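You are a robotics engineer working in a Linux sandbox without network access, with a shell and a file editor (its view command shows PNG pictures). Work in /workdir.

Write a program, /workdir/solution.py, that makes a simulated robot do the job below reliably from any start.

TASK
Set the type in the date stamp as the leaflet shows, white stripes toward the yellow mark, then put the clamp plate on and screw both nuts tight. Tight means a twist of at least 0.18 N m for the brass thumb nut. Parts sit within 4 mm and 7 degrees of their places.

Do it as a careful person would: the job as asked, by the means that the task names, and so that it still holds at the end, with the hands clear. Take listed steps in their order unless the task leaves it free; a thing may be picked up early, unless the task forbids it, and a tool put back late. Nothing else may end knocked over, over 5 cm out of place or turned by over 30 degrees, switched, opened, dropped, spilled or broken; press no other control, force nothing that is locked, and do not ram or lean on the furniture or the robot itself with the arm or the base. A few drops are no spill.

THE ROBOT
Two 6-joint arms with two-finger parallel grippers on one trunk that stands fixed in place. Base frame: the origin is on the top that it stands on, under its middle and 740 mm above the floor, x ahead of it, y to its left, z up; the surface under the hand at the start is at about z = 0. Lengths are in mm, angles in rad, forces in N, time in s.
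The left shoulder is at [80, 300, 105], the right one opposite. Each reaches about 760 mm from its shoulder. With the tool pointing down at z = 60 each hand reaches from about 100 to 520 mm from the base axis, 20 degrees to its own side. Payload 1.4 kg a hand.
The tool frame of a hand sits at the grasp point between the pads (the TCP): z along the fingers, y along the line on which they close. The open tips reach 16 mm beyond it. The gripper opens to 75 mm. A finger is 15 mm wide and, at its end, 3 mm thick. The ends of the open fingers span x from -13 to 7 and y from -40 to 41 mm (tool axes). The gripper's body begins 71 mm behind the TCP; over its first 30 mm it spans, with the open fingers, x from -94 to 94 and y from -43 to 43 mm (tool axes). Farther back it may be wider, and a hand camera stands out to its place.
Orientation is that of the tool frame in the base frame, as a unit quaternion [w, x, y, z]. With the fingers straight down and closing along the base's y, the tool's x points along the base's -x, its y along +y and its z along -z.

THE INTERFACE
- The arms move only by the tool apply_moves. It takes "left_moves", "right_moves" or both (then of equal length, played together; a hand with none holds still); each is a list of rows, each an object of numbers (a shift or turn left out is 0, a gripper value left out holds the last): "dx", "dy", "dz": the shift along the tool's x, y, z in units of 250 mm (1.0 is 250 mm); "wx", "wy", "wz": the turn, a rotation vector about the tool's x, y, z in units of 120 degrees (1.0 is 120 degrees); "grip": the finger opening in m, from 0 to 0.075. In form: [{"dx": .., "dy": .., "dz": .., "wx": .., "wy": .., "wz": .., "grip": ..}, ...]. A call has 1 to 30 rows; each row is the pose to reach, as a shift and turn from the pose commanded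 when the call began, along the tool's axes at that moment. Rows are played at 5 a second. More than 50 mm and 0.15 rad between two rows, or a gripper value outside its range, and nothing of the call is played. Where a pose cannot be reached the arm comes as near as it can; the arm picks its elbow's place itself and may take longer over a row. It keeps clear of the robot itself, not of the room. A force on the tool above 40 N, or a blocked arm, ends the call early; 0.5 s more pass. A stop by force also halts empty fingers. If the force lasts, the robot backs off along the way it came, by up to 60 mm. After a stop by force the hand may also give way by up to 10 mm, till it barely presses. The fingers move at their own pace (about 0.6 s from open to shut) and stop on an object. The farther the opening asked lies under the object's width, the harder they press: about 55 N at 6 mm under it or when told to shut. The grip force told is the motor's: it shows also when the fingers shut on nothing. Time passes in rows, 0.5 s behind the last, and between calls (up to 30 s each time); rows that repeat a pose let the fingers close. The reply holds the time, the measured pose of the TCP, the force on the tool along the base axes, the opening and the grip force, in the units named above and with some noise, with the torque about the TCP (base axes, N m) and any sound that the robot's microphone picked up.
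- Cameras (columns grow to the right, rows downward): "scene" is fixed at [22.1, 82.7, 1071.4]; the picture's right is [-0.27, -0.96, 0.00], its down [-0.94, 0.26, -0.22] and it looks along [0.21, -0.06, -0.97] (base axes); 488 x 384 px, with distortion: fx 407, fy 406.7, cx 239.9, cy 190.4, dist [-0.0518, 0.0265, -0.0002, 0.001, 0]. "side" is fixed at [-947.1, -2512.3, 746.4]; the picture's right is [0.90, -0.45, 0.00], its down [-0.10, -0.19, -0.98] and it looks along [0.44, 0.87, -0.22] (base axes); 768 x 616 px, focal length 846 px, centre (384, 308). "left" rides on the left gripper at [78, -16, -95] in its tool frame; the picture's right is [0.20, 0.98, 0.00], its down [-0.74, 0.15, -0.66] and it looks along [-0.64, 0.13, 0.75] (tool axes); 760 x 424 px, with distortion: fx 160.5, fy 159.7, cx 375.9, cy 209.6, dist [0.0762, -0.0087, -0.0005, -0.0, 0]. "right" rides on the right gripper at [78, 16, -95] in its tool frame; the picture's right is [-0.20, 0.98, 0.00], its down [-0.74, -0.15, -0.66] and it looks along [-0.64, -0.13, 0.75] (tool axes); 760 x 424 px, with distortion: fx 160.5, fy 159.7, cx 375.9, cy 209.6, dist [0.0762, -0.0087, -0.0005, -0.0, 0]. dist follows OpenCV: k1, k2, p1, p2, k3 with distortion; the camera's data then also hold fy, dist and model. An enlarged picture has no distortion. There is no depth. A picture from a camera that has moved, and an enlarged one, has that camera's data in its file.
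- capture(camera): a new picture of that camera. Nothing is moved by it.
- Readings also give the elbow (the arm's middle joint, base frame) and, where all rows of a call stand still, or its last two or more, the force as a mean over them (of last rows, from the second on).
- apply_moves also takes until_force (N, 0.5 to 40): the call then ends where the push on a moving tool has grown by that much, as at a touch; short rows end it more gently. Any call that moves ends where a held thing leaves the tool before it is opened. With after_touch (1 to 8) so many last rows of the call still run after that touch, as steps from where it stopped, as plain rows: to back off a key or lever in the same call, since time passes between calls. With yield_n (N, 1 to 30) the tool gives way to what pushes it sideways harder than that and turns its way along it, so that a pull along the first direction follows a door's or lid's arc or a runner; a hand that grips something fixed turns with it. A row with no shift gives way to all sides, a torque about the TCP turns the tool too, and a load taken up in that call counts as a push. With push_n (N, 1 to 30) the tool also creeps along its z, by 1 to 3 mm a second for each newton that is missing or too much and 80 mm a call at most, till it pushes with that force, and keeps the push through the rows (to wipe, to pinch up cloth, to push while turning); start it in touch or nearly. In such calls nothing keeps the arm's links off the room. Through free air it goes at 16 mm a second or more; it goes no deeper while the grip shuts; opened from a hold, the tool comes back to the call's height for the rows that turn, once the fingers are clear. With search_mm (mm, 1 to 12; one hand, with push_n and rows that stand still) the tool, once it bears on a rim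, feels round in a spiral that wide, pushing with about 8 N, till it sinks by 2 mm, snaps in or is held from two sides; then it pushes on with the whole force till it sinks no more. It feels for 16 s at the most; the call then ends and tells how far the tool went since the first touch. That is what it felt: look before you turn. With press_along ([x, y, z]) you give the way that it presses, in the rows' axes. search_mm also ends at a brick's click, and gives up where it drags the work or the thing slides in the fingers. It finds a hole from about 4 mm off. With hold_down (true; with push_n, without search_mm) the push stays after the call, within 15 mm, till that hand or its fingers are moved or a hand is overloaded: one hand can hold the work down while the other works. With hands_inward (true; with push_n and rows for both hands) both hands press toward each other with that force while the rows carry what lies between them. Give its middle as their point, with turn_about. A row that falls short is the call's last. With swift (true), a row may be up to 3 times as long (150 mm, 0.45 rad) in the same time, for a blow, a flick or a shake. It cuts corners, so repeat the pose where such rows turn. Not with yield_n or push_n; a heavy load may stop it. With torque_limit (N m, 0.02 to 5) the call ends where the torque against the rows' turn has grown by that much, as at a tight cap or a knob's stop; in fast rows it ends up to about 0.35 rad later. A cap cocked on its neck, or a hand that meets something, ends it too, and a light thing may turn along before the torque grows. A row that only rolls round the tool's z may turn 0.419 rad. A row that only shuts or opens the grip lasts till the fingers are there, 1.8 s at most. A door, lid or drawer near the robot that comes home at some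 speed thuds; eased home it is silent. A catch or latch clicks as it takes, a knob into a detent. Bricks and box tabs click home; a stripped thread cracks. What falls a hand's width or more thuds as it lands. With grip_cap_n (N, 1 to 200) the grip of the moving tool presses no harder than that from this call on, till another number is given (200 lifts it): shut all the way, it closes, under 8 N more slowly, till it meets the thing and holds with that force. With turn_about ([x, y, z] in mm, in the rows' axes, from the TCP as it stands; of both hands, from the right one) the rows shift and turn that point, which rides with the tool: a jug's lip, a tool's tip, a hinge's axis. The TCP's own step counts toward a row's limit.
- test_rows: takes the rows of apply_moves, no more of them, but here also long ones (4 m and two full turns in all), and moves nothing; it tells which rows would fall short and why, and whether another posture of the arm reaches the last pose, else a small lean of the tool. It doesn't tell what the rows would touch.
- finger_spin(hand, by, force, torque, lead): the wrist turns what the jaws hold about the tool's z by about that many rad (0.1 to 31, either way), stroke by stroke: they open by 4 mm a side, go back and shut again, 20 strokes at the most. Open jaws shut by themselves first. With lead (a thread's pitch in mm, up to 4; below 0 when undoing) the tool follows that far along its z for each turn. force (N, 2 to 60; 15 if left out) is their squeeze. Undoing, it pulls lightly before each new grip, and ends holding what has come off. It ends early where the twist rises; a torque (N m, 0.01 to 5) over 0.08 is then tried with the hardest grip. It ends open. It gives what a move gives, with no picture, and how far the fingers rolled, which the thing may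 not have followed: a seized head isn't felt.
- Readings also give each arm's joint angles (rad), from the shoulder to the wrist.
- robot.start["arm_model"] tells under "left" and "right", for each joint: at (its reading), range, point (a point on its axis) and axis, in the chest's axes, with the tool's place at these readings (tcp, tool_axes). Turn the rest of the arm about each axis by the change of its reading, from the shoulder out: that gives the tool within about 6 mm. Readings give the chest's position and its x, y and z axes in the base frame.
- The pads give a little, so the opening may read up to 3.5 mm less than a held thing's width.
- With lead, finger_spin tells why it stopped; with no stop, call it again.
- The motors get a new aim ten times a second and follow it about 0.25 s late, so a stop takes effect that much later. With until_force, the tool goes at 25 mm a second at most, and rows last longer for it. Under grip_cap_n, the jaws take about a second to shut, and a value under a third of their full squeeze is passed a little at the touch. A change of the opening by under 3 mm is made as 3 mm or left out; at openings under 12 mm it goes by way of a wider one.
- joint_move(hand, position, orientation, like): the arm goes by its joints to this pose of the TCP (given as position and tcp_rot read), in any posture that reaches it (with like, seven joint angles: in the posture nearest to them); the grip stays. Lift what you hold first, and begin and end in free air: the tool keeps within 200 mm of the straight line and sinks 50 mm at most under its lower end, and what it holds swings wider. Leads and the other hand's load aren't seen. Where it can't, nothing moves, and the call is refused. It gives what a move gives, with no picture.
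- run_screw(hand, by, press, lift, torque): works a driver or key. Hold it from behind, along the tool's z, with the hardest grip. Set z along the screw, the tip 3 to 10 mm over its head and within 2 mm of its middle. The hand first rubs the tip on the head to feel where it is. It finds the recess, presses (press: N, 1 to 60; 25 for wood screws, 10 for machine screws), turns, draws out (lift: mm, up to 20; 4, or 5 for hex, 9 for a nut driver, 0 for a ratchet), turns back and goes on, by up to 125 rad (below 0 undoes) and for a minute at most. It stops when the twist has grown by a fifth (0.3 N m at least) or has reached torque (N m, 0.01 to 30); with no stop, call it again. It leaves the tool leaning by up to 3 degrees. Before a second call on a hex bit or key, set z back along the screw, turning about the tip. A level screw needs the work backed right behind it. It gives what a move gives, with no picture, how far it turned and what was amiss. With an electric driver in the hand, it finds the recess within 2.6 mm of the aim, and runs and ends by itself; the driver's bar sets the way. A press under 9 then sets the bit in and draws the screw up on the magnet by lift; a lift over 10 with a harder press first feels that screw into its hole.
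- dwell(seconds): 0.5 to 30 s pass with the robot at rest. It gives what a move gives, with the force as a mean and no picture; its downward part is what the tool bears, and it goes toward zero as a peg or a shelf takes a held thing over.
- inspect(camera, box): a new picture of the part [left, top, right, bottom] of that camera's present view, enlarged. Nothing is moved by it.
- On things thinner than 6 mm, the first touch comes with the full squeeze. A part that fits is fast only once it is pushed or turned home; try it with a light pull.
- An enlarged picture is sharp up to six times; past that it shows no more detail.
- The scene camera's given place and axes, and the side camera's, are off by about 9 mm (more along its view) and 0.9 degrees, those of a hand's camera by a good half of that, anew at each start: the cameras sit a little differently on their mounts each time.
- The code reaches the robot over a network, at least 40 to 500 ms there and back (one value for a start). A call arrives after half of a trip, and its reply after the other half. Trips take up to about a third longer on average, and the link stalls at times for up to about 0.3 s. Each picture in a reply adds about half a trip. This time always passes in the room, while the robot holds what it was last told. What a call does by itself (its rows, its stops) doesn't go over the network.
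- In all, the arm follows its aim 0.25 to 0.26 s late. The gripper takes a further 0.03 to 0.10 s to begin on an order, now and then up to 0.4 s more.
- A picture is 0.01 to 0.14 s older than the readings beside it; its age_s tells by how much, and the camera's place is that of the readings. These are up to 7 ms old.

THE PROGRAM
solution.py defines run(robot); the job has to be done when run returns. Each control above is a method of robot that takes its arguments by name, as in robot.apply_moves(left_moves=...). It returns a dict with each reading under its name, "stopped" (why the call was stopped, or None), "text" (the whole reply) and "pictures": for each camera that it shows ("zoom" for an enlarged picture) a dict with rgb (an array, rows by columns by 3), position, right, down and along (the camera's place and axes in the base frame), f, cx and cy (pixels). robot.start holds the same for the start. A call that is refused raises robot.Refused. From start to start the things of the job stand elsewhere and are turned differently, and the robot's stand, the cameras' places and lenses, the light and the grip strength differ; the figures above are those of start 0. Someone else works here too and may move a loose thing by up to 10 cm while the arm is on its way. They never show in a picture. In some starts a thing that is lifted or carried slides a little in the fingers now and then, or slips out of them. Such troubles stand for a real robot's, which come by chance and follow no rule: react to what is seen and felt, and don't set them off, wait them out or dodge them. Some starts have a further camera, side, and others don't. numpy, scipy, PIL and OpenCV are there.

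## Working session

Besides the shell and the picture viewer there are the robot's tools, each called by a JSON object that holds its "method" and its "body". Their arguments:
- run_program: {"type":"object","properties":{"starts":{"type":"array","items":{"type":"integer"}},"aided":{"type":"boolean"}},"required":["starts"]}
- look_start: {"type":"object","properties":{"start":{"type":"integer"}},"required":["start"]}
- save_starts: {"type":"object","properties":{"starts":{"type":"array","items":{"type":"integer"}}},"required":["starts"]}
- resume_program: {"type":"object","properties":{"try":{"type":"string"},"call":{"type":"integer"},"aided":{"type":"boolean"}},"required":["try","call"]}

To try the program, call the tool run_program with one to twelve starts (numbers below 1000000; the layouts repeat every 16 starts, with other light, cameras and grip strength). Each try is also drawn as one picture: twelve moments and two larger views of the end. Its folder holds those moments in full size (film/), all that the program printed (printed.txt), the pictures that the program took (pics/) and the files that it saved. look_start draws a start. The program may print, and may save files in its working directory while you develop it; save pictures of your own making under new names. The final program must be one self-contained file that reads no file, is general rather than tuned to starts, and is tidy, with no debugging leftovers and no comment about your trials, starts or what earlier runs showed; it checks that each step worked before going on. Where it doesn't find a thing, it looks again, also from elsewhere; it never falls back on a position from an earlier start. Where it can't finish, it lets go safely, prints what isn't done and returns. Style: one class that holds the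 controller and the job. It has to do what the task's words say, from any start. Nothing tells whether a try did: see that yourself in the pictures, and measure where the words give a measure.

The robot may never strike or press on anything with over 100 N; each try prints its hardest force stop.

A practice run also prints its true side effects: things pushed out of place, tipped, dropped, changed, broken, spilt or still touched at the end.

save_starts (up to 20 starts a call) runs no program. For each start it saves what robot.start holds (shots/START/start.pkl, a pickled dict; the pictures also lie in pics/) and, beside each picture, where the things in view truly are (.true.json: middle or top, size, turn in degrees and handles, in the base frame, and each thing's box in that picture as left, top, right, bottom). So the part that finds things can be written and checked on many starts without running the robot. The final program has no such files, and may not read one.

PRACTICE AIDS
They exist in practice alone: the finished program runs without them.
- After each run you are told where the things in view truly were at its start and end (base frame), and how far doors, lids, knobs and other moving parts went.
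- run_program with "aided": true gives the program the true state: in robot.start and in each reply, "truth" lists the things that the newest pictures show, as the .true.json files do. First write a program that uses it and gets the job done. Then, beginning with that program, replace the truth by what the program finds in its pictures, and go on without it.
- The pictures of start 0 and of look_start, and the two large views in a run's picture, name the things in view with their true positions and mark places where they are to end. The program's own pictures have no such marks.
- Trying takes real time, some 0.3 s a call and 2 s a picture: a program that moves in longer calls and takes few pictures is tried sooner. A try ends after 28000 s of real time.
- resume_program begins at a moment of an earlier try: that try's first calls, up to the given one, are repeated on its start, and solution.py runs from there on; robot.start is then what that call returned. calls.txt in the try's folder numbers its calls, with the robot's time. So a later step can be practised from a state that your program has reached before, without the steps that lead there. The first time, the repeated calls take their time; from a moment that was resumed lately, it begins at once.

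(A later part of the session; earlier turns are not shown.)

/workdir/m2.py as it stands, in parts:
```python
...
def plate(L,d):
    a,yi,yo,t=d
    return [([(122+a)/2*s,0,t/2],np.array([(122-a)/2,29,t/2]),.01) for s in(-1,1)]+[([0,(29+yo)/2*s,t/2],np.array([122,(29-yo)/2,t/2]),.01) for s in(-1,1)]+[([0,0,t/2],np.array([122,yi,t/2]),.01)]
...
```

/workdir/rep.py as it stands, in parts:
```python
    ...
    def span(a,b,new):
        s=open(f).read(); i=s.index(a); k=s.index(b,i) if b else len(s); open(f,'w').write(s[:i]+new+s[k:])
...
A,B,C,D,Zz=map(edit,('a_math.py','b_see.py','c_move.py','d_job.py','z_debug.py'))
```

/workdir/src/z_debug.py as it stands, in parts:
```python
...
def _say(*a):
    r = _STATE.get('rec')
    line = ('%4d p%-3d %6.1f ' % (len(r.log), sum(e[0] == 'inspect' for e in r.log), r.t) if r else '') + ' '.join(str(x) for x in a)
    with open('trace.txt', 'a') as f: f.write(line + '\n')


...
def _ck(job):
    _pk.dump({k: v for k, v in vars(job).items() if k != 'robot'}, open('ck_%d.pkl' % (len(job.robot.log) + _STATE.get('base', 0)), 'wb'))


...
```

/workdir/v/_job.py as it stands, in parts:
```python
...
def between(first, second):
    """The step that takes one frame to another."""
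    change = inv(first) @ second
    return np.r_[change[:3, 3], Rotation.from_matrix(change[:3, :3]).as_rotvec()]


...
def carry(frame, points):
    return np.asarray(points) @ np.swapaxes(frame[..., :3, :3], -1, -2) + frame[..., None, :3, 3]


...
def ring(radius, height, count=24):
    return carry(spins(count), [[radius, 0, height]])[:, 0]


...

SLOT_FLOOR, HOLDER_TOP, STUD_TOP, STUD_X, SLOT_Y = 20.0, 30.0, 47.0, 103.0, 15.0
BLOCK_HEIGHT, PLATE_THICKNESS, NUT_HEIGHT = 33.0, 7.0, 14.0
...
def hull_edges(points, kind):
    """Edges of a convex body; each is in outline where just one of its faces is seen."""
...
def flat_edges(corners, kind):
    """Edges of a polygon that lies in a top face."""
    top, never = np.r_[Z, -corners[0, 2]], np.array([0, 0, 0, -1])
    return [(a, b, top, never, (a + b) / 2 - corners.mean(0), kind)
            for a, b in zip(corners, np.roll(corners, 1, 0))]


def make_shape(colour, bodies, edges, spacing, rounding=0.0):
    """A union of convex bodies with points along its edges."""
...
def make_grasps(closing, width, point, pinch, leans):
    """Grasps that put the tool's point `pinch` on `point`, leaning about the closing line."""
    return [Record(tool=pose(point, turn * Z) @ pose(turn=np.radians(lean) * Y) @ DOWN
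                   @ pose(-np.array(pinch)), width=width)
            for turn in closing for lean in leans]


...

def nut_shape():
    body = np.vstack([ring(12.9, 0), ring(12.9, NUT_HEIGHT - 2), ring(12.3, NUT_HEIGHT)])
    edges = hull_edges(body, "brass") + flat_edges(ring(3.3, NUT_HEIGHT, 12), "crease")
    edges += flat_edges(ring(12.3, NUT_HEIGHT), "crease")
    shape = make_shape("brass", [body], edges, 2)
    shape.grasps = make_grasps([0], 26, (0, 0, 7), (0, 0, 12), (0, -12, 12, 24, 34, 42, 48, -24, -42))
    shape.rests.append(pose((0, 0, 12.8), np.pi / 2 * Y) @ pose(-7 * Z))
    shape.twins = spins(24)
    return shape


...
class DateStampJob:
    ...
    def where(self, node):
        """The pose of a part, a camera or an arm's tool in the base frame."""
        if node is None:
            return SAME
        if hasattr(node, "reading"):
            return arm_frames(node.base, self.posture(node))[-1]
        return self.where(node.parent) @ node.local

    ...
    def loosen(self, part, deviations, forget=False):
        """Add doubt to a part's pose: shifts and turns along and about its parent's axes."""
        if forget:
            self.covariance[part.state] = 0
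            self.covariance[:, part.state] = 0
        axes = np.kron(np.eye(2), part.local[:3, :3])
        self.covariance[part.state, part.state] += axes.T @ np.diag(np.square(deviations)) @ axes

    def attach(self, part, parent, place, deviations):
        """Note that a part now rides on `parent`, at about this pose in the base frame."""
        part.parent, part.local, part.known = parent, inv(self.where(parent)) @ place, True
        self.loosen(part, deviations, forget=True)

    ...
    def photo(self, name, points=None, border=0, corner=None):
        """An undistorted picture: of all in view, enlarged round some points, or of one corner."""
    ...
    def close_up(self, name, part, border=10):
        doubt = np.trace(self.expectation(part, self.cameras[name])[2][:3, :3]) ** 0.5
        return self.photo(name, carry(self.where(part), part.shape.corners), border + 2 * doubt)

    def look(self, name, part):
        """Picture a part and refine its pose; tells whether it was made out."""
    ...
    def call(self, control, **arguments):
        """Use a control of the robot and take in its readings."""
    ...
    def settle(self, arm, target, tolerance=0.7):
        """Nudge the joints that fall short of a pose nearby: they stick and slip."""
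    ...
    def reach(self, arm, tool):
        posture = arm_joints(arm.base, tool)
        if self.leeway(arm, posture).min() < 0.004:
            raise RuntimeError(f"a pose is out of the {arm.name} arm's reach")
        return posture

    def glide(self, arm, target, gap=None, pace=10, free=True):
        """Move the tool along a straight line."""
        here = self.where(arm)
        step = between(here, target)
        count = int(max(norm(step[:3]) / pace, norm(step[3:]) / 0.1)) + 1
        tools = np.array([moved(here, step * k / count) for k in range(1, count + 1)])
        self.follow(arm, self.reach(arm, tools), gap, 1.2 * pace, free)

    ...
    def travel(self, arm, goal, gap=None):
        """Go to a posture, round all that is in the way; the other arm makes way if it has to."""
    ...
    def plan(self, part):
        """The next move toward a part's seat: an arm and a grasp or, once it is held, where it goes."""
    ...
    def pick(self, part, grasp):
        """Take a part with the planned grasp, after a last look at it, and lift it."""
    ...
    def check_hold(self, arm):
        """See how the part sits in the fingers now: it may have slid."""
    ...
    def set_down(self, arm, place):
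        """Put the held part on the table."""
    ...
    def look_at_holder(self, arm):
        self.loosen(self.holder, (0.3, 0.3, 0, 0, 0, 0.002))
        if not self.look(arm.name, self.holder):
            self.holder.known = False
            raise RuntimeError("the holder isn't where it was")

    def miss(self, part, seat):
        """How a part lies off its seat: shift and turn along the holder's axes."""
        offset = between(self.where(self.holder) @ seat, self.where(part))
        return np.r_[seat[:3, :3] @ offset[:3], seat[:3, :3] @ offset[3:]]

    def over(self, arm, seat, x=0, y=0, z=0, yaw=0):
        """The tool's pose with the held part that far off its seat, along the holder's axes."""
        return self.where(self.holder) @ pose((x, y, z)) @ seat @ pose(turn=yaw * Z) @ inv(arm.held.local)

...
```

```bash
cd /workdir && sed -n 278,368p src/b_see.py
```

```text
    def edge_scores(self, view, outline, reach):
        """Along each outline point's normal: how clear an edge is at each pixel, and its exact place."""
        steps = np.arange(-reach - 3, reach + 4)
        normal = outline.normal[:, None, None]
        grid = (outline.pixel[:, None, None] + normal * steps[:, None, None]
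                + normal[..., ::-1] * [1, -1] * np.array([[-2], [0], [2]]))
        profile = self.sample(view.rgb, grid).mean(2)
        drop = (profile[:, :-4] + profile[:, 1:-3] - profile[:, 3:-1] - profile[:, 4:]) / (2 * view.level)
        inside = tints(profile[:, :-6], view.level)
        strength = np.zeros(drop.shape[:2])
        allowed = np.ones((len(drop), 2 * reach + 1), bool)
        for kind, (mix, clear) in EDGE_KINDS.items():
            rows = outline.kind == kind
            strength[rows] = drop[rows] @ mix / clear
            if kind == "rim":
                strength[rows] = np.hypot(strength[rows], drop[rows] @ (-0.9, 0, 1.1) / 0.05)
            if kind == "crease":
                strength[rows] = abs(strength[rows])
            if kind in inside:
                allowed[rows] = inside[kind][rows]
        before, here, after = strength[:, :-2], strength[:, 1:-1], strength[:, 2:]
        peak = allowed & (here >= before) & (here > after) & (here > 0.35)
        exact = steps[3:-3] + 0.5 * (before - after) / np.minimum(before - 2 * here + after, -1e-9)
        return np.where(peak, here / (here + 0.7), 0).astype(np.float32), np.where(peak, exact, 0)

    def rough_fit(self, part, view, seen, spread):
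        """Search the likely poses for the one whose outline meets most edges."""
        outline = self.outline(part, view, seen)
        if len(outline.pixel) < 12:
            return seen
        wander = np.sqrt(((outline.slope @ spread) * outline.slope).sum(1).mean())
        reach = int(np.clip(4 * wander + 4, 8, 110))
        scores = self.edge_scores(view, outline, reach)[0]
        weight = 60 * outline.weight / outline.weight.sum()
        mean, cover, firmness = np.zeros(6), 1.5 * spread, inv(spread)
        for blur in np.geomspace(max(wander / 2.5, 1.5), 1.2, 8):
            table = np.minimum(cv2.GaussianBlur(scores, (0, 1), blur) * 2.5 * blur, 0.8)
            steps = mean + self.random.normal(size=(700, 6)) @ np.linalg.cholesky(cover).T
            columns = np.clip(np.rint(steps @ outline.slope.T).astype(int) + reach, 0, 2 * reach)
            merit = table[np.arange(len(table)), columns] @ weight - (steps @ firmness * steps).sum(1) / 4
            best = steps[np.argsort(-merit)[:30]]
            mean, cover = best[:10].mean(0), 1.3 * np.cov(best.T) + 0.05 * cover
        return moved(seen, mean)

    def fit(self, part, view, expected, spread):
        """Fit a part's outline to a picture, near the pose expected; None if it doesn't show."""
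        spread = spread + np.diag(np.repeat([0.3, 0.003], 3) ** 2)
        seen, firmness = self.rough_fit(part, view, expected, spread), inv(spread)
        for tolerance in (4, 2.5, 1.5, 1):
            outline = self.outline(part, view, seen)
            if outline.weight.sum() < 8:
                return None
            scores, places = self.edge_scores(view, outline, 12)
            width = tolerance * np.hypot(0.7, 0.2 * outline.scale)
            best = (scores / (1 + (places / width[:, None] / 1.5) ** 4)).argmax(1)
            score, miss = (table[np.arange(len(best)), best] for table in (scores, places))
            trust = (score > 0) * outline.weight / (0.3 ** 2 + (0.15 * outline.scale) ** 2)
            trust *= min(1, 20 / outline.weight.sum())
            step = np.zeros(6)
            for _ in range(3):
                error = miss - outline.slope @ step
                weighted = outline.slope.T * trust / (1 + (error / width) ** 2) ** 2
                information = weighted @ outline.slope
                step = np.linalg.solve(information + firmness,
                                       weighted @ miss - firmness @ between(expected, seen))
            seen = moved(seen, step)
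        error = miss - outline.slope @ step
        offset = between(expected, seen)
        return Record(seen=seen, information=information, pull=weighted @ error, share=outline.share,
                      support=np.average((score > 0) & (abs(error) < 1.5 * width),
                                         weights=outline.weight * np.where(outline.kind == "crease", 0.1, 1)),
                      surprise=offset @ firmness @ offset, outline=outline)

    @staticmethod
    def convincing(fit):
        return fit is not None and fit.support > 0.62 and fit.share > 0.12 and fit.surprise < 30

    def track(self, part, view):
        """Refine a part's pose from a picture; tells whether it is where it was thought to be."""
        seen, _, spread = self.expectation(part, view.camera)
        fit = self.fit(part, view, seen, spread)
        if not self.convincing(fit):
            return False
        self.absorb(part, view.camera, fit)
        self.read_mark(part, view)
        return True

    def read_mark(self, part, view):
        """See on which long side the stripe or yellow mark is, and count that side as -y."""
        mark, place = part.shape.mark, self.where(part)
        if mark is None:
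```

```bash
cd /workdir && cat src/c_move.py
```

```text
    # ---------------------------------------------------------------------- keeping clear

    def room(self, centres, radii, spare=()):
        """How far groups of spheres stay from the fixtures and the parts, beyond the margins."""
        obstacles = list(self.fixtures.values())
        for part in self.parts:
            if part.known and part not in spare and part.parent not in self.arms:
                to_part = inv(self.where(part))
                obstacles += [(planes @ to_part, 2.0) for planes in part.shape.solids]
        points = np.c_[centres.reshape(-1, 3), np.ones(centres.size // 3)].T.astype(np.float32)
        room = np.min([(planes.astype(np.float32) @ points).max(0) - margin
                       for planes, margin in obstacles], 0)
        return (room.reshape(centres.shape[:-1]) - radii).min(-1)

    @staticmethod
    def apart(centres, radii, other_centres, other_radii):
        distances = norm(centres[..., :, None, :] - other_centres[..., None, :, :], axis=-1)
        return (distances - radii[:, None] - other_radii).min((-1, -2))

    def partner(self, arm):
        return self.arms[arm is self.arms[0]]

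    def clearance(self, arm, postures, gap, spare=(), loaded=True, alone=False):
        """The room round an arm and its load; `alone` supposes the other arm to make way."""
        centres, radii = self.spheres(arm, postures, gap)
        upper_arm = (centres[..., -7:, :], radii[-7:])
        large = np.flatnonzero(radii[:-13] > 10)
        room = self.apart(centres[..., large, :], radii[large], *upper_arm)
        centres, radii = centres[..., :-2, :], radii[:-2]
        if loaded and arm.held is not None:
            points = carry(arm_frames(arm.base, postures)[-1] @ arm.held.local, arm.held.shape.point[::6])
            room = np.minimum(room, self.apart(points, np.full(points.shape[-2], 4), *upper_arm))
            centres = np.concatenate([centres, points], -2)
            radii = np.r_[radii, np.ones(points.shape[-2])]
        other = self.partner(arm)
        others, other_radii = self.spheres(other, self.posture(other), other.gap)
        large = np.flatnonzero(other_radii > 10)[-2 if alone else 0:]
        room = np.minimum(room, self.apart(centres, radii, others[large], other_radii[large]) - 12)
        floor = 0 if all(part.known for part in self.parts) else 35
        room = np.minimum(room, (centres[..., 2] - radii).min(-1) - floor)
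        return np.minimum(room, self.room(centres, radii, spare))

    @staticmethod
    def leeway(arm, postures):
        """How far postures are from the joints' limits; negative where there is no posture."""
        readings = postures - arm.offset
        return np.nan_to_num(np.minimum(readings - arm.lowest, arm.highest - readings).min(-1), nan=-1)

    @staticmethod
    def subdivide(arm, postures, shift, turn):
        """Postures along a path that is straight in the joints, in steps no larger than given."""
        result = [postures[0]]
        for first, second in zip(postures, postures[1:]):
            tools = arm_frames(arm.base, np.linspace(first, second, 17))[-1]
            shifts = norm(np.diff(tools[:, :3, 3], axis=0), axis=1) / shift
            turns = norm(np.diff(tools[:, :3, :3], axis=0), axis=(1, 2)) / 2 ** 0.5 / turn
            way = np.r_[0, np.cumsum(np.maximum(shifts, turns) + 1e-6)]
            shares = np.interp(np.linspace(0, way[-1], int(way[-1]) + 2)[1:], way, np.linspace(0, 1, 17))
            result += list(first + shares[:, None] * (second - first))
        return np.array(result)

    def route(self, arm, goal, gap):
        """Postures that lead to the goal with room to spare; None if no way is found."""
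        start = self.posture(arm)
        ends = self.clearance(arm, np.array([start, goal]), gap)
        places = arm_frames(arm.base, np.array([start, goal]))[-1][:, :3, 3]

        def raised(posture, place, height):
            reach = norm((place - arm.base[:3, 3])[:2])
            return posture - height * np.array([0, 0.5 / reach, 0.5 / 280, -0.3 / 280, 0, 0])

        heights = [(0, 0), (0, 30), (30, 0), (30, 30), (60, 60), (100, 100)]
        for trial in range(250):
            rise, fall = heights[trial] if trial < len(heights) else self.random.uniform(0, 120, 2)
            path = [start, raised(start, places[0], rise), raised(goal, places[1], fall), goal]
            if trial >= len(heights):
                scatter = self.random.normal(size=6) * (0.3, 0.3, 0.3, 0.2, 0.2, 0.6) * min(trial / 60, 2)
                path.insert(2, (path[1] + path[2]) / 2 + scatter)
            path = np.array([path[0], *(b for a, b in zip(path, path[1:]) if norm(b - a) > 1e-6)])
            if len(path) > 2 and self.leeway(arm, path[1:-1]).min() < 0.03:
                continue
            postures = self.subdivide(arm, path, 12, 0.08)
            tools = arm_frames(arm.base, postures)[-1][:, :3, 3]
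            needed = (ends[:, None] + 0.15 * norm(tools - places[:, None], axis=2)).min(0)
            if (self.clearance(arm, postures, gap) > np.minimum(needed, 14) - 2).all():
                return path[1:]
        return None

    # ----------------------------------------------------------------------------- moving

    def call(self, control, **arguments):
        """Use a control of the robot and take in its readings."""
        try:
            reply = getattr(self.robot, control)(**arguments)
        except self.robot.Refused as refusal:
            raise RuntimeError(f"{control} was refused: {refusal}") from refusal
        for arm in self.arms:
            self.read(arm, reply)
        return reply

    def play(self, arm, commands, gap=None, **options):
        """Command these joint readings, one a row; raises if the arm is stopped on the way."""
        for first in range(0, len(commands), 22):
            tools = arm_frames(arm.base, np.array([arm.command, *commands[first:first + 22]]))[-1]
            steps = np.array([between(tools[0], tool) for tool in tools[1:]])
            steps /= np.repeat([250, np.radians(120)], 3)
            rows = [dict(zip(("dx", "dy", "dz", "wx", "wy", "wz"), step)) for step in steps.tolist()]
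            if gap is not None:
                rows[0]["grip"] = min(float(gap), 75) / 1000
            reply = self.call("apply_moves", **{arm.name + "_moves": rows}, **options)
            arm.command = commands[first + len(rows) - 1]
            if reply["stopped"] or abs(arm.reading - arm.command).max() > 0.09 or "out of reach" in reply["text"]:
                arm.command, arm.astray = arm.reading, True
                raise RuntimeError(f"the {arm.name} arm stopped short ({reply['stopped']})")

    def follow(self, arm, postures, gap=None, pace=38, free=True):
        """Move through true postures. Each joint's command leads by what friction holds it back."""
        path = np.array([arm.reading, *(np.array(postures) - arm.offset - arm.drift)])
        extreme = turning = arm.reading
        commands = [arm.command]
        for aim in self.subdivide(arm, path, pace, 0.125)[1:]:
            ahead = (aim - extreme) * (2 * arm.rising - 1)
            turns = ahead < -0.003
            arm.rising = arm.rising ^ turns
            turning = np.where(turns, extreme, turning)
            extreme = np.where(turns | (ahead > 0), aim, extreme)
            commands.append(aim - arm.lag[arm.rising, range(6)])
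        self.play(arm, self.subdivide(arm, commands, 47, 0.142)[1:], gap)
        if free and abs(arm.reading - aim).max() < 0.025:
            surprise = np.where(abs(aim - turning) > 0.006, arm.reading - aim, 0)
            arm.lag += 0.1 * surprise
            arm.lag[arm.rising, range(6)] += 0.15 * surprise

    def settle(self, arm, target, tolerance=0.7):
        """Nudge the joints that fall short of a pose nearby: they stick and slip."""
        for _ in range(4):
            miss = between(self.where(arm), target)
            if norm(miss * (1, 1, 0.3, 30, 30, 60)) < tolerance:
                return
            need = self.reach(arm, target) - self.posture(arm)
            back = need * (2 * arm.rising - 1) < 0
            turns = back & (abs(need) > 0.0025)
            arm.rising = arm.rising ^ turns
            lead = np.where(turns, -0.7 * arm.lag[arm.rising, range(6)], arm.command - arm.reading)
            self.play(arm, [arm.reading + lead + need * (turns | ~back)])

    def reach(self, arm, tool):
        posture = arm_joints(arm.base, tool)
        if self.leeway(arm, posture).min() < 0.004:
            raise RuntimeError(f"a pose is out of the {arm.name} arm's reach")
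        return posture

    def glide(self, arm, target, gap=None, pace=10, free=True):
        """Move the tool along a straight line."""
        here = self.where(arm)
        step = between(here, target)
        count = int(max(norm(step[:3]) / pace, norm(step[3:]) / 0.1)) + 1
        tools = np.array([moved(here, step * k / count) for k in range(1, count + 1)])
        self.follow(arm, self.reach(arm, tools), gap, 1.2 * pace, free)

    def grip(self, arm, gap):
        self.play(arm, [arm.command], gap)

    def regain(self, arm):
        """After a stop the commanded pose isn't known; a move by the joints sets it anew."""
        if arm.astray:
            tool = arm_frames(arm.base, arm.reading)[-1]
            self.call("joint_move", hand=arm.name, position=tool[:3, 3].tolist(), like=list(arm.angles),
                      orientation=np.roll(Rotation.from_matrix(tool[:3, :3]).as_quat(), 1).tolist())
            arm.command, arm.astray = arm_joints(arm.base, tool), False

    def travel(self, arm, goal, gap=None):
        """Go to a posture, round all that is in the way; the other arm makes way if it has to."""
        self.regain(arm)
        width = max(arm.gap, gap or 0)
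        if self.clearance(arm, goal, width) < min(self.clearance(arm, goal, width, alone=True), 25):
            self.park(self.partner(arm), away_from=[goal])
        path = self.route(arm, goal, width)
        if path is None:
            self.park(self.partner(arm), away_from=self.subdivide(arm, [self.posture(arm), goal], 80, 1))
            path = self.route(arm, goal, width)
        if path is None:
            raise RuntimeError(f"no way is free for the {arm.name} arm")
        if len(path):
            self.follow(arm, [*np.repeat(path[:-1], 2, 0), path[-1]], gap)

    def park(self, arm, swing=0.0, away_from=()):
        """Fold an arm up, swung about that far inward, and clear of these postures of the other."""
        self.regain(arm)
        other = self.partner(arm)
        swings = np.linspace(-1.5, 1.5, 21)
        postures = FOLDED + np.outer(swings, np.eye(6)[0])
        merit = np.minimum(self.clearance(arm, postures, 75), 20) * 5 - 15 * abs(swings + arm.side * swing)
        for posture in away_from:
            distance = self.apart(*self.spheres(arm, postures, 75), *self.spheres(other, posture, 75))
            merit += np.minimum(distance, 70) / len(away_from)
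        for goal in postures[np.argsort(-merit)[:4]]:
            if norm(goal - self.posture(arm)) < 0.1:
                return
            path = self.route(arm, goal, arm.gap)
            if path is not None:
                self.follow(arm, [*np.repeat(path[:-1], 2, 0), path[-1]])
                return

    # --------------------------------------------------------------------------- planning

    def grasp_costs(self, arm, part, places, grasps, seating=False):
        """What it costs to have each grasp on a part at each place, and at which of its twins."""
        twins = part.shape.twins
        tools = (places[:, None] @ twins)[:, :, None] @ np.array([grasp.tool for grasp in grasps])
        away = tools.copy()
        away[..., :3, 3] += 42 * (Z if seating else -tools[..., :3, 2])
        postures = arm_joints(arm.base, np.array([tools, away]))
        slack = 0.02 if part.parent is arm else 0
        leeway = self.leeway(arm, postures).min(0) + slack
        tilt = np.arccos(np.clip(-tools[..., 2, 2], -1, 1))
        costs = np.full(tilt.shape, np.inf)
        widths = np.array([grasp.width for grasp in grasps])
        spare = [part, self.holder, self.plate] if seating and part not in self.blocks else [part]
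        for width in set(widths):
            fit = (leeway > 0.04) & (tilt < 1.1) & (widths == width)
            if fit.any():
                gap = min(width + (8 if seating else 14), 75)
                room = self.clearance(arm, postures[:, fit], gap, spare, False, True).min(0) + 100 * slack
                costs[fit] = np.where(room > 0, 0.4 * np.exp(-room / 4) + 0.2 * (width > widths[0]), np.inf)
        costs += (8 if seating else 0.8) * tilt ** 2 + 0.4 * np.exp(-np.maximum(leeway, 0) / 0.12)
        for name, failure in part.failures:
            near = norm((tools - failure)[..., :3, :] * (60, 60, 60, 1), axis=(-1, -2)) < 15
            costs += 0.7 * near * (name == arm.name)
        return costs.min(1), costs.argmin(1)

    def relay_places(self, part):
        """Poses on free stretches of the table where a part can be set down to be taken anew."""
        shape = part.shape
        spots = box(np.arange(-60, 640, 30), np.arange(-560, 560, 30), [15])
        spots = spots[(np.c_[spots, np.ones(len(spots))] @ self.table.T).max(1) < -25]
        merit = np.minimum(self.room(spots[:, None], np.zeros(1), [part]), shape.radius + 40)
        for arm in self.arms:
            merit -= 0.08 * np.maximum(abs(norm((spots - arm.base[:3, 3])[:, :2], axis=1) - 320) - 80, 0)
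        merit -= 0.03 * norm(spots - self.where(part)[:3, 3], axis=1)
        upright = part.parent is not None or self.where(part)[2, 2] > -0.5
        turns = spins(1 if part in self.nuts else 12)[:, None] @ np.array(shape.rests[:1 if upright else None])
        places = []
        for _ in range(9):
            spot = spots[merit.argmax()]
            merit[norm(spots - spot, axis=1) < 80] = -np.inf
            places += list(pose(spot * (1, 1, 0)) @ turns.reshape(-1, 4, 4))
        points = carry(np.array(places), shape.point[::4])
        inside = (points @ self.table[:, :3].T + self.table[:, 3]).max((1, 2)) < 0
        return np.array(places)[inside & (self.room(points, np.zeros(points.shape[1]), [part]) > 10)]

    def free_seats(self, part):
        """The poses on the holder that a part may take."""
        return [seat for seat in part.places
                if not any(other is not part and other.parent is self.holder and other.known
                           and other.shape.colour == part.shape.colour
                           and norm((other.local - seat)[:3, 3]) < 8 for other in self.parts)]

    def twisted(self, part, angle):
        place = self.where(part)
        centre = carry(place, [part.shape.centre])[0]
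        return pose(centre, angle * Z) @ pose(-centre) @ place

    def plan(self, part):
        """The next move toward a part's seat: an arm and a grasp or, once it is held, where it goes."""
        seats = self.free_seats(part)
        goals = self.where(self.holder) @ np.array(seats)
        grasps = part.shape.grasps
        holding = part.parent in self.arms
        # A block that stands free turns with the closing pads, so it may be taken a little askew.
        twists = np.array([0, -0.2, 0.2, -0.4, 0.4] if part in self.blocks and part.parent is None else [0])
        for relays in (False, True):
            places = self.relay_places(part) if relays else goals[:0]

            def table(arm, grasps):
                return [np.vstack(pair) for pair in zip(self.grasp_costs(arm, part, goals, grasps, True),
                                                        self.grasp_costs(arm, part, places, grasps))]

            costs = np.hstack([table(arm, grasps)[0] for arm in self.arms])
            value = np.r_[np.zeros(len(goals)), np.full(len(places), np.inf)]
            for _ in range(4):
                onward = (costs + value[:, None]).min(0) + 1
                value[len(goals):] = (costs + onward).min(1)[len(goals):]
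            if holding:
                own, twins = table(part.parent, [Record(tool=inv(part.local), width=part.parent.gap)])
                total, twins = own[:, 0] + value + 1, twins[:, 0]
            else:
                starts = np.array([self.twisted(part, twist) for twist in twists])
                own, twins = np.concatenate([self.grasp_costs(arm, part, starts, grasps)
                                             for arm in self.arms], -1)
                total, twins = (own + onward + 4 * abs(twists)[:, None]).ravel(), twins.ravel()
            best = total.argmin()
            if total[best] < (np.inf if relays else 2.4):
                twin = part.shape.twins[int(twins[best])]
                if holding:
                    return Record(seated=best < len(goals), place=[*seats, *places][best] @ twin)
                grasp = grasps[best % len(grasps)]
                twist, arm = divmod(best // len(grasps), 2)
                return Record(arm=self.arms[arm], width=grasp.width,
                              tool=inv(self.where(part)) @ starts[twist] @ twin @ grasp.tool)
        return None

    def viewpoint(self, arms, parts, weights):
        """An arm and a posture from which its camera sees many of the parts, and their marks."""
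        places = np.array([self.where(part) for part in parts])
        targets = np.array([carry(place, [part.shape.centre])[0] for place, part in zip(places, parts)])
        best = Record(merit=-np.inf)
        for arm in arms:
            postures = self.random.uniform((-1.7, -0.7, -0.9, 0, -0.5, -1.9), (1.7, 1.1, 1.0, 1.5, 0.5, 1.9), (9000, 6))
            tools = arm_frames(arm.base, postures)[-1]
            keep = (abs(tools[:, 2, 3] - 150) < 55) & (tools[:, 2, 2] < -0.75) & (self.leeway(arm, postures) > 0.06)
            postures, tools = postures[keep], tools[keep]
            cameras = tools @ self.cameras[arm.name].local
            seen = carry(inv(cameras), targets)
            distance = norm(seen, axis=2)
            across, down = np.moveaxis(seen[..., :2] / np.maximum(seen[..., 2:], 1), -1, 0)
            visible = (abs(across) < 1.2) & (down > -0.85) & (down < -0.25) & (distance < 420)
            eyes = np.moveaxis(carry(inv(places), cameras[:, :3, 3]), 0, 1)
            worth = np.where([part.shape.mark is not None for part in parts],
                             np.clip(abs(eyes[..., 1]) / distance ** 2 * 800 - 0.8, 0.1, 1), 0.5)
            merit = (visible * worth) @ weights - 0.15 * norm(postures - self.posture(arm), axis=1)
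            for k in np.argsort(-merit)[:60]:
                if merit[k] > best.merit and self.clearance(arm, postures[k], 75, alone=True) > 25:
                    best = Record(merit=merit[k], arm=arm, posture=postures[k],
                                  parts=[parts[i] for i in np.argsort(-worth[k] * weights) if visible[k, i]])
        if best.merit == -np.inf:
            raise RuntimeError("there is no place to look from")
        return best
```

```bash
cd /workdir && cat src/d_job.py src/z_debug.py; cat hooks/h4.py; cat build.py rep.py tr.sh
```

```text
    # --------------------------------------------------------------------------- surveying

    def missing(self):
        return [part for part in self.parts if not part.known]

    def search(self):
        """Look for the missing parts from above and from the hands, moving the arms between looks."""
        swings = [None, (0, 0), (1.1, -0.5), (-0.5, 1.1)]
        for attempt in range(16):
            if attempt < len(swings) or attempt % 4 == 0:
                choice = swings[attempt] if attempt < len(swings) else self.random.uniform(-0.8, 1.3, 2)
                for arm, swing in zip(self.arms, () if choice is None else choice):
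                    self.park(arm, swing)
                names = ["scene"] + [arm.name for arm in self.arms] * (attempt > 1)
            else:
                arm = self.arms[attempt % 2]
                spots = arm.base[:3, 3] * (1, 1, 0) + self.random.uniform((0, -350, 0), (550, 350, 0), (12, 3))
                probes = [Record(parent=None, local=pose(spot), shape=self.nuts[0].shape) for spot in spots]
                self.travel(arm, self.viewpoint([arm], probes, np.ones(len(probes))).posture)
                names = [arm.name]
            for name in names:
                self.discover(name)
                if not self.missing():
                    return
        raise RuntimeError("not found: " + ", ".join(part.name for part in self.missing()))

    def unread(self, parts):
        """The parts of which it isn't known yet which way their mark faces."""
        return [part for part in parts if part.shape.mark and part.facing < 1 + (part is self.holder)]

    def visit(self, arms, parts, gap=None, count=4):
        """Look at some parts from the side with a hand's camera, the unread ones above all."""
        unread = self.unread(parts)
        stand = self.viewpoint(arms, parts, np.array([1 if part in unread else 0.25 for part in parts]))
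        self.travel(stand.arm, stand.posture, gap)
        chosen = [part for k, part in enumerate(stand.parts) if part in unread or k < count]
        for part in sorted(chosen, key=lambda part: part.shape.radius > 50):
            self.look(stand.arm.name, part)
        return stand.arm

    def survey(self):
        """Find everything, and learn the errors of cameras and joints by looking from several sides."""
        if self.find_leaflet(self.photo("scene")) < 0.68:
            for arm in self.arms:
                self.regain(arm)
                self.follow(arm, [FOLDED - 0.8 * arm.side * np.eye(6)[0]])
            self.find_leaflet(self.photo("scene"))
        self.map_room()
        self.search()
        self.map_room()
        for arm in self.arms:
            gaps = [75, 20]
            for _ in range(5):
                if gaps:
                    self.visit([arm], self.loose(), gaps[0])
                    gaps = gaps[self.find_fingertips(arm):]
            self.park(arm)
        self.map_room()

    def locate(self, part):
        """Make sure that it is known where all parts are, and how this one and the holder face."""
        for attempt in range(7):
            if self.missing():
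                self.search()
            unread = self.unread([part, self.holder])
            if not unread:
                return
            self.visit(self.arms, self.unread(self.loose()) if attempt == 0 else unread, count=0)
            if attempt % 3 == 2:
                for lost in self.unread([part, self.holder]):
                    lost.known = False
        raise RuntimeError(f"can't tell which way the {unread[0].name} faces")

    # --------------------------------------------------------------------------- handling

    def pick(self, part, grasp):
        """Take a part with the planned grasp, after a last look at it, and lift it."""
        arm, gap = grasp.arm, min(grasp.width + 16, 75)
        back = pose(-42 * Z)
        if self.where(self.partner(arm))[2, 3] < 130:
            self.park(self.partner(arm))
        for _ in range(3):
            self.travel(arm, self.reach(arm, self.where(part) @ grasp.tool @ back), gap)
            if not self.look(arm.name, part):
                part.known = False
                raise RuntimeError(f"the {part.name} isn't where it was")
            if self.unread([part]):
                raise RuntimeError(f"the {part.name} has been moved")
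            offset = between(self.where(arm), self.where(part) @ grasp.tool @ back)
            if norm(offset[3:]) > 0.5 or norm(offset[:3]) > 25:
                raise RuntimeError(f"the {part.name} has been moved")
            if norm(offset[:2]) < 6 and norm(offset[3:]) < 0.1:
                break
        target = self.where(part) @ grasp.tool
        part.failures.append((arm.name, target))
        if self.clearance(arm, self.reach(arm, target), gap - 2, [part]) < -2:
            raise RuntimeError(f"there is no room to take the {part.name}")
        self.glide(arm, target @ pose(-9 * Z), pace=14)
        self.glide(arm, target, pace=5)
        self.grip(arm, 0)
        if not -4.5 < arm.gap - grasp.width < 2.5:
            self.grip(arm, gap)
            self.loosen(part, (4, 4, 0, 0, 0, 0.2))
            raise RuntimeError(f"the {part.name} wasn't gripped as planned")
        self.take_hold(arm, part)
        self.glide(arm, pose(6 * Z) @ target @ pose(-2 * Z), pace=5, free=False)
        self.glide(arm, pose(4 * Z) @ target @ pose(-38 * Z), pace=16)
        self.check_hold(arm)
        part.failures.pop()

    def take_hold(self, arm, part):
        """The pads centre what they grip and turn it square to the closing line."""
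        local = inv(self.where(arm)) @ self.where(part)
        closing = local[1, :3]
        axis = unit(closing * (1, 1, 0)) if part in self.nuts else np.rint(closing)
        centre = carry(local, [part.shape.centre])[0] * (1, 0, 1)
        local = pose(centre) @ pose(turn=np.cross(local[:3, :3] @ axis, Y)) @ pose(-local[:3, 3]) @ local
        self.attach(part, arm, self.where(arm) @ local @ pose(-part.shape.centre), (1.5, 0.5, 1.5, 0.01, 0.03, 0.01))
        arm.held, arm.width = part, arm.gap

    def check_hold(self, arm):
        """See how the part sits in the fingers now: it may have slid."""
        part = arm.held
        if arm.gap > arm.width - 4:
            view = self.close_up(arm.name, part)
            for slide in (0.5, 4):
                self.loosen(part, slide * np.array([1, 0.1, 1, 0.003, 0.03, 0.003]))
                if self.track(part, view):
                    return view
        raise RuntimeError(f"the {part.name} isn't in the fingers as it should be")

    def release(self, arm, parent, place, deviations, gap):
        self.grip(arm, gap)
        self.attach(arm.held, parent, place, deviations)
        arm.held = None

    def set_down(self, arm, place):
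        """Put the held part on the table."""
        part = arm.held
        self.travel(arm, self.reach(arm, pose(4 * Z) @ place @ inv(part.local) @ pose(-38 * Z)))
        self.check_hold(arm)
        target = place @ inv(part.local)
        self.glide(arm, pose(3 * Z) @ target @ pose(-5 * Z), pace=14)
        self.glide(arm, pose(-0.7 * Z) @ target, pace=4, free=False)
        self.release(arm, None, place, (2, 2, 0.4, 0.004, 0.004, 0.04), arm.width + 16)
        self.glide(arm, target @ pose(-42 * Z), pace=14)

    def look_at_holder(self, arm):
        self.loosen(self.holder, (0.3, 0.3, 0, 0, 0, 0.002))
        if not self.look(arm.name, self.holder):
            self.holder.known = False
            raise RuntimeError("the holder isn't where it was")

    def miss(self, part, seat):
        """How a part lies off its seat: shift and turn along the holder's axes."""
        offset = between(self.where(self.holder) @ seat, self.where(part))
        return np.r_[seat[:3, :3] @ offset[:3], seat[:3, :3] @ offset[3:]]

    def over(self, arm, seat, x=0, y=0, z=0, yaw=0):
        """The tool's pose with the held part that far off its seat, along the holder's axes."""
        return self.where(self.holder) @ pose((x, y, z)) @ seat @ pose(turn=yaw * Z) @ inv(arm.held.local)

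    def lower(self, arm, seat, heights, sweeps):
        """Lower the held part by stages; where it rests on an edge, rub it to and fro till it sinks."""
        for height in heights:
            self.glide(arm, self.over(arm, seat, z=height), pace=3, free=False)
            for sweep in [*sweeps, None]:
                miss = self.miss(arm.held, seat)
                if miss[2] < max(height, 0) + 2.2:
                    break
                if sweep is None:
                    return False
                x, y, yaw = np.array(sweep) * np.copysign(1, -miss[[0, 1, 5]] @ sweep)
                tools = [self.over(arm, seat, k * x, k * y, height, k * yaw) for k in (0, 1, -1, 0)]
                self.follow(arm, self.reach(arm, np.array(tools)), pace=1.5, free=False)
        return True

    def leave_on_holder(self, arm, seat, gap):
        part = arm.held
        self.release(arm, self.holder, self.where(self.holder) @ seat, (1, 0.5, 1, 0.02, 0.02, 0.02), gap)
        self.glide(arm, pose(42 * Z) @ self.where(arm), pace=12)
        self.look_at_holder(arm)
        self.look(arm.name, part)

    def insert_block(self, arm, seat):
        """Bring a block down beside its neighbour, move it up to it, and lower it into the slot."""
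        outward = 7 * np.sign(seat[0, 3] - self.blocks[0].places[0][0, 3])
        depth = HOLDER_TOP - SLOT_FLOOR
        self.travel(arm, self.reach(arm, self.over(arm, seat, x=outward, z=44)))
        self.look_at_holder(arm)
        self.check_hold(arm)
        self.glide(arm, self.over(arm, seat, x=outward, z=26), pace=8)
        if self.miss(arm.held, seat)[2] < 30:
            self.glide(arm, self.over(arm, seat, z=depth + 3), pace=4)
            self.look_at_holder(arm)
            self.settle(arm, self.over(arm, seat, z=depth + 3))
            if self.lower(arm, seat, (depth - 5.5, -1), [(0, 5, 0), (4, 0, 0), (0, 7, 0.04)]):
                return self.leave_on_holder(arm, seat, arm.width + 10)
        raise RuntimeError(f"the {arm.held.name} doesn't go into its slot")

    def fit_plate(self, arm, seat):
        """The plate hides the holder, so it comes in from the side that leaves the camera a view."""
        aside = arm.side * np.sign((seat @ inv(arm.held.local))[1, 1])
        self.travel(arm, self.reach(arm, self.over(arm, seat, y=40 * aside, z=45)))
        self.look_at_holder(arm)
        self.check_hold(arm)
        self.glide(arm, self.over(arm, seat, y=8 * aside, z=33), pace=8)
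        self.look(arm.name, self.holder)
        self.glide(arm, self.over(arm, seat, z=29), pace=3)
        self.settle(arm, self.over(arm, seat, z=29), 0.5)
        sweeps = [(0, 3, 0), (3, 0, 0), (0, 0, 0.025), (0, 6, 0), (6, 0, 0)]
        if not self.lower(arm, seat, (18, 11, -1), sweeps):
            raise RuntimeError("the clamp plate doesn't go down over the type and the studs")
        self.leave_on_holder(arm, seat, 72)

    def seated(self, part):
        if not part.known or part.parent is not self.holder:
            return False
        misses = [self.miss(part, seat @ twin) for seat in part.places for twin in part.shape.twins]
        return any(norm(miss[:3]) < 3.3 and norm(miss[3:5 if part in self.nuts else 6]) < 0.1 for miss in misses)

    def recover(self, arm):
        """After a mishap: get clear, and find out whether the hand still holds its part."""
        if arm.held is not None and arm.gap < arm.width - 4:
            arm.held.known, arm.held.parent, arm.held = False, None, None
        tool = self.where(arm)
        if tool[2, 3] < 85:
            for back in (pose((85 - tool[2, 3]) * Z) @ tool, tool @ pose(-40 * Z)):
                if self.leeway(arm, arm_joints(arm.base, back)) > 0.02:
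                    self.glide(arm, back, pace=12, free=False)
                    break
        self.regain(arm)

    def install(self, part):
        """Bring a part to its seat on the holder, whatever it takes."""
        troubles = 0
        for _ in range(20):
            try:
                if troubles:
                    for arm in self.arms:
                        self.recover(arm)
                if self.seated(part):
                    return
                self.locate(part)
                move = self.plan(part)
                if move is None:
                    raise RuntimeError(f"no way to handle the {part.name} was found")
                if part.parent not in self.arms:
                    self.pick(part, move)
                elif not move.seated:
                    self.set_down(part.parent, move.place)
                elif part is self.plate:
                    self.fit_plate(part.parent, move.place)
                else:
                    self.insert_block(part.parent, move.place)
            except RuntimeError as trouble:
                print(f"Trouble: {trouble}.")
                troubles += 1
                if troubles > 8:
                    break
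        raise RuntimeError(f"the {part.name} isn't in its place")

    def run(self):
        self.survey()
        for block in self.blocks:
            self.install(block)


def run(robot):
    DateStampJob(robot).run()


# ======================= DEBUG TAIL (not part of the final program) =======================
import pickle as _pk, time as _time, os as _os, traceback as _tb
np.set_printoptions(precision=2, suppress=True, linewidth=200)
_TR = []


class _Rec:
    def __init__(s, robot):
        s._r, s.start, s.Refused, s.log, s.t = robot, robot.start, robot.Refused, [], 0

    def __getattr__(s, name):
        def f(**kw):
            try:
                r = getattr(s._r, name)(**kw)
            except s._r.Refused as e:
                s.log.append((name, kw, {'refused': str(e)})); _say('REFUSED', name, e); raise
            s.log.append((name, kw, {k: (v if k != 'pictures' else {n: {a: b for a, b in p.items() if a != 'rgb'} for n, p in v.items()}) for k, v in r.items()}))
            s.t = r.get('t', s.t)
            extra = [l for l in r['text'].split('\n') if not l.startswith(('left_', 'right_', 'chest', 't:', 'left joints', 'right joints')) and 'of its own' not in l]
            if extra or r['stopped']: _say('  REPLY', name, extra)
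            return r
        return f


def _say(*a):
    r = _STATE.get('rec')
    line = ('%4d p%-3d %6.1f ' % (len(r.log), sum(e[0] == 'inspect' for e in r.log), r.t) if r else '') + ' '.join(str(x) for x in a)
    with open('trace.txt', 'a') as f: f.write(line + '\n')


_STATE = {}


def _p6(M):
    return np.r_[M[:3, 3], np.degrees(Rotation.from_matrix(M[:3, :3]).as_rotvec())].round(1)


def _instrument():
    C = DateStampJob
    def wrap(name, after=None, before=None):
        orig = getattr(C, name)
        def f(self, *a, **k):
            if before: before(self, *a, **k)
            r = orig(self, *a, **k)
            if after: after(self, r, *a, **k)
            return r
        setattr(C, name, f)
    def after_fit(self, fit, part, view, expected, spread):
        n = sum(e[0] == 'inspect' for e in self.robot.log)
        if fit is None:
            _say('    fit', part.name, view.name, None); return
        d = between(expected, fit.seen)
        _say('    fit', part.name, view.name, 'sup %.2f share %.2f surp %.1f' % (fit.support, fit.share, fit.surprise), np.r_[d[:3], np.degrees(d[3:])].round(1))
        _STATE.setdefault('fits', []).append((n, part.name, fit.outline.pixel.astype(np.float32), self.convincing(fit)))
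    wrap('fit', after_fit)
    wrap('identify', lambda s, r, v, b, c: _say('   identify', c, b.spot.round(), r and r.name, r and _p6(s.where(r)), r and r.facing))
    wrap('look', lambda s, r, n, p: _say('   look', n, p.name, r, _p6(p.local), 'facing', p.facing))
    wrap('plan', lambda s, r, p: _say(' plan', p.name, r and ({'seated': r.seated, 'place': _p6(r.place)} if hasattr(r, 'place') else (r.arm.name, _p6(r.tool), r.width))))
    wrap('follow', lambda s, r, arm, ps, *a, **k: _say('    follow', arm.name, _p6(s.where(arm))[:3], 'err', (s.where(arm) - arm_frames(arm.base, ps[-1])[-1])[:3, 3].round(1), 'mrad', (1e3 * (s.posture(arm) - ps[-1])).round(), arm.rising, 'gap', arm.gap, 'F', s.robot.log[-1][2].get(arm.name + '_contact_force')))
    wrap('settle', lambda s, r, arm, t, *a, **k: _say('    settle', arm.name, between(s.where(arm), t)[:3].round(1), np.degrees(between(s.where(arm), t)[3:]).round(1), 'lag', (1e3 * (arm.reading - arm.command)).round()))
    wrap('grip', lambda s, r, arm, g: _say('    grip', arm.name, g, arm.gap))
    wrap('miss', lambda s, r, p, seat: norm(r[3:]) < 0.2 and _say('   miss', p.name, np.r_[r[:3], np.degrees(r[3:])].round(2)))
    wrap('check_hold', lambda s, r, arm: _say('   hold', _p6(inv(arm.held.local))))
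    wrap('find_leaflet', lambda s, r, v: _say(' leaflet', r, _p6(s.where(s.cameras['scene']) @ s.leaflet.seen)))
    for name in [n for n in ('search', 'visit', 'pick', 'set_down', 'insert_block', 'recover', 'park', 'discover', 'fit_plate', 'start_nut', 'tighten', 'drag', 'check_type') if hasattr(C, n)]:
        wrap(name, before=lambda s, *a, _n=name, **k: _say(' >', _n, *[getattr(x, 'name', x) for x in a if isinstance(x, (str, float, int)) or hasattr(x, 'name')]))
    def checkpoint(self, part):
        n = len(self.robot.log) + _STATE.get('base', 0)
        _say('INSTALL', part.name, 'call', n, 'offsets', [np.degrees(a.offset).round(1) for a in self.arms])
        _pk.dump({k: v for k, v in vars(self).items() if k != 'robot'}, open('ck_%d.pkl' % n, 'wb'))
    wrap('install', before=checkpoint)


def _ck(job):
    _pk.dump({k: v for k, v in vars(job).items() if k != 'robot'}, open('ck_%d.pkl' % (len(job.robot.log) + _STATE.get('base', 0)), 'wb'))


def run(robot):
    global print
    import builtins
    def print(*a):
        _say('PRINT', *a); builtins.print(*a)
    rec = _STATE['rec'] = _Rec(robot)
    _instrument()
    t0 = _time.time()
    try:
        if _RESUME:
            job = DateStampJob.__new__(DateStampJob); vars(job).update(_pk.load(open(_RESUME, 'rb'))); job.robot = rec
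            _STATE['base'] = int(_RESUME.split('_')[-1].split('.')[0])
            for p in job.parts:
                p.shape = (block_shape(p.shape.colour, BLOCK_LENGTHS[p.name.split()[1]]) if 'block' in p.name else nut_shape() if 'nut' in p.name else plate_shape() if 'plate' in p.name else holder_shape())
            fresh = _Rec(robot); fresh.start = _pk.load(open('/workdir/shots/0/start.pkl', 'rb'))
            for p, q in zip(job.parts, DateStampJob(fresh).parts): p.places = q.places
            DateStampJob.survey = lambda s: None
            for a in job.arms: a.lag = JOINT_LAG.copy()
        else:
            job = DateStampJob(rec)
        _HOOK(job)
    except Exception:
        _say(_tb.format_exc()); print(_tb.format_exc()[-600:])
    finally:
        _say('END', [(p.name, p.known, getattr(p.parent, 'name', None), _p6(job.where(p))) for p in job.parts])
        _pk.dump((rec.log, _STATE.get('fits')), open('log.pkl', 'wb'))
        builtins.print('sim %.0f s, wall %.0f s, %d calls' % (rec.t, _time.time() - t0, len(rec.log)))
def _HOOK(job):
    self=job; part=self.plate; arm=part.parent; seat=self.plan(part).place
    self.leave_on_holder(arm,seat,72); _say('seated',self.seated(part))
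    _ck(job)
    part=self.nuts[0]
    while True:
        move=self.plan(part)
        if part.parent is None: self.pick(part,move)
        elif move.seated: break
        else: self.set_down(part.parent,move.place)
    arm=part.parent; seat=move.place
    self.travel(arm,self.reach(arm,self.over(arm,seat,z=42)))
    self.look_at_holder(arm); self.look(arm.name,self.plate); self.check_hold(arm)
    self.photo(arm.name,carry(self.where(self.holder)@seat,part.shape.corners),10)
    self.glide(arm,self.over(arm,seat,z=14),pace=5)
    self.look(arm.name,self.plate); self.settle(arm,self.over(arm,seat,z=14),0.5); self.miss(part,seat); _say('miss',self.miss(part,seat))
    _ck(job)
    for z in (10,7,4):
        self.glide(arm,self.over(arm,seat,z=z),pace=3,free=False); _say('miss',z,self.miss(part,seat))
    self.check_hold(arm); _say('miss',self.miss(part,seat))
    for k in range(3):
        r=self.call('finger_spin',hand=arm.name,by=12,lead=1.0,torque=0.3,force=15); _say('SPIN',r['text'].replace('\n',' | '))
        _say('miss',self.miss(part,seat)); self.close_up(arm.name,part)
import sys,glob
# python3 build.py [final | debug [resume.pkl] [hook.py]]
src=''.join(open(f).read() for f in sorted(glob.glob('/workdir/src/[a-y]_*.py')))
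if sys.argv[1:2]!=['final']:
    res=[a for a in sys.argv[1:] if a.endswith('.pkl')]; hook=[a for a in sys.argv[1:] if a.endswith('.py')]
    src+=open('/workdir/src/z_debug.py').read()+'\n\n_RESUME = %r\n'%('/workdir/'+res[0] if res else None)
    src+=open(hook[0]).read() if hook else 'def _HOOK(job): job.run()\n'
compile(src,'solution.py','exec'); open('/workdir/solution.py','w').write(src); print(len(src.split('\n')),'lines')
def edit(f):
    f='/workdir/src/'+f
    def rep(a,b,n=1):
        s=open(f).read(); assert s.count(a)>=1,('missing',a); assert n==0 or s.count(a)==n,('count',s.count(a),a); open(f,'w').write(s.replace(a,b))
    def span(a,b,new):
        s=open(f).read(); i=s.index(a); k=s.index(b,i) if b else len(s); open(f,'w').write(s[:i]+new+s[k:])
    rep.span=span
    return rep
A,B,C,D,Zz=map(edit,('a_math.py','b_see.py','c_move.py','d_job.py','z_debug.py'))
#!/bin/bash
# tr.sh run [from [to]] : compact trace
awk -v a=${2:-0} -v b=${3:-99999} '$1+0>=a && $1+0<=b' runs/$1/trace.txt | grep -v "^  File\|^    \S\|^ *[~^]\| END " | sed -E -e 's/follow (.)[a-z]* /\1 /' -e 's/mrad.*gap/gap/' -e 's/ +/ /g' -e 's/ block//' | cut -c1-${W:-170}
```

```bash
cd /workdir && python3 - <<'E'
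from rep import *
A("STUD_X, SLOT_Y = 20.0, 30.0, 47.0, 103.0, 15.0","STUD_X, SLOT_Y = 20.0, 30.0, 47.0, 104.4, 15.0")
A.span("def nut_shape():","    shape.grasps = make_grasps([0], 26",'''def nut_shape():
    """A knurled wheel on a hub; the wheel's lower rim lies in shadow and gives no clear edge."""
    wheel = np.vstack([ring(12.8, 4), ring(12.8, NUT_HEIGHT - 2), ring(12.3, NUT_HEIGHT)])
    hub = np.vstack([ring(7, 0, 8), ring(7, 4, 8)])
    edges = [edge for edge in hull_edges(wheel, "brass") if max(edge[0][2], edge[1][2]) > 4]
    edges += flat_edges(ring(3.3, NUT_HEIGHT, 12), "crease") + flat_edges(ring(12.3, NUT_HEIGHT), "crease")
    shape = make_shape("brass", [wheel, hub], edges, 2)
''')
D.span("    def look_at_holder(self, arm):","    def miss(",'''    def look_at_holder(self, arm):
        """Refine the holder's pose; once the plate is on, that is what shows of it."""
        self.loosen(self.holder, (0.3, 0.3, 0, 0, 0, 0.002))
        shown = self.plate if self.plate.parent is self.holder else self.holder
        if not self.look(arm.name, shown):
            self.holder.known = False
            raise RuntimeError("the holder isn't where it was")

''')
E
cat > hooks/h5.py <<'E'
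def _HOOK(job):
    self=job; part=self.plate
    self.attach(part,self.holder,self.where(self.holder)@min((part.places[0]@t for t in part.shape.twins),key=lambda s:norm(between(s,part.local)[3:])),(0.5,0.5,0.3,0.002,0.002,0.004))
    self.covariance[self.holder.state,self.holder.state]+=np.diag([1,1,4,1e-4,1e-4,1e-4])
    self.look_at_holder(self.arms[1] if self.where(self.arms[1])[2,3]<self.where(self.arms[0])[2,3] else self.arms[0])
    part=self.nuts[0]
    while True:
        move=self.plan(part)
        if part.parent is None: self.pick(part,move)
        elif move.seated: break
        else: self.set_down(part.parent,move.place)
    arm=part.parent; seat=move.place
    self.travel(arm,self.reach(arm,self.over(arm,seat,z=42)))
    self.look_at_holder(arm); self.check_hold(arm)
    self.photo(arm.name,carry(self.where(self.holder)@seat,part.shape.corners),10)
    self.glide(arm,self.over(arm,seat,z=14),pace=5)
    self.look(arm.name,self.plate); self.settle(arm,self.over(arm,seat,z=14),0.5); self.miss(part,seat); _say('miss',self.miss(part,seat))
    self.close_up(arm.name,part)
    _ck(job)
    for z in (10,7,4):
        self.glide(arm,self.over(arm,seat,z=z),pace=3,free=False); _say('miss',z,self.miss(part,seat))
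    self.close_up(arm.name,part)
    _ck(job)
    for k in range(3):
        r=self.call('finger_spin',hand=arm.name,by=12,lead=1.0,torque=0.3,force=15); _say('SPIN',r['text'].replace('\n',' | '))
        _say('miss',self.miss(part,seat)); self.close_up(arm.name,part)
E
python3 build.py debug runs/018_start0/ck_431.pkl hooks/h5.py; ls runs/018_start0; tail -3 runs/018_start0/calls.txt
```

```text
1653 lines
calls.txt
ck_431.pkl
film
film.png
log.pkl
pics
printed.txt
solution.py
trace.txt
437 544.3 s apply_moves
438 545.7 s apply_moves
439 546.0 s inspect
```

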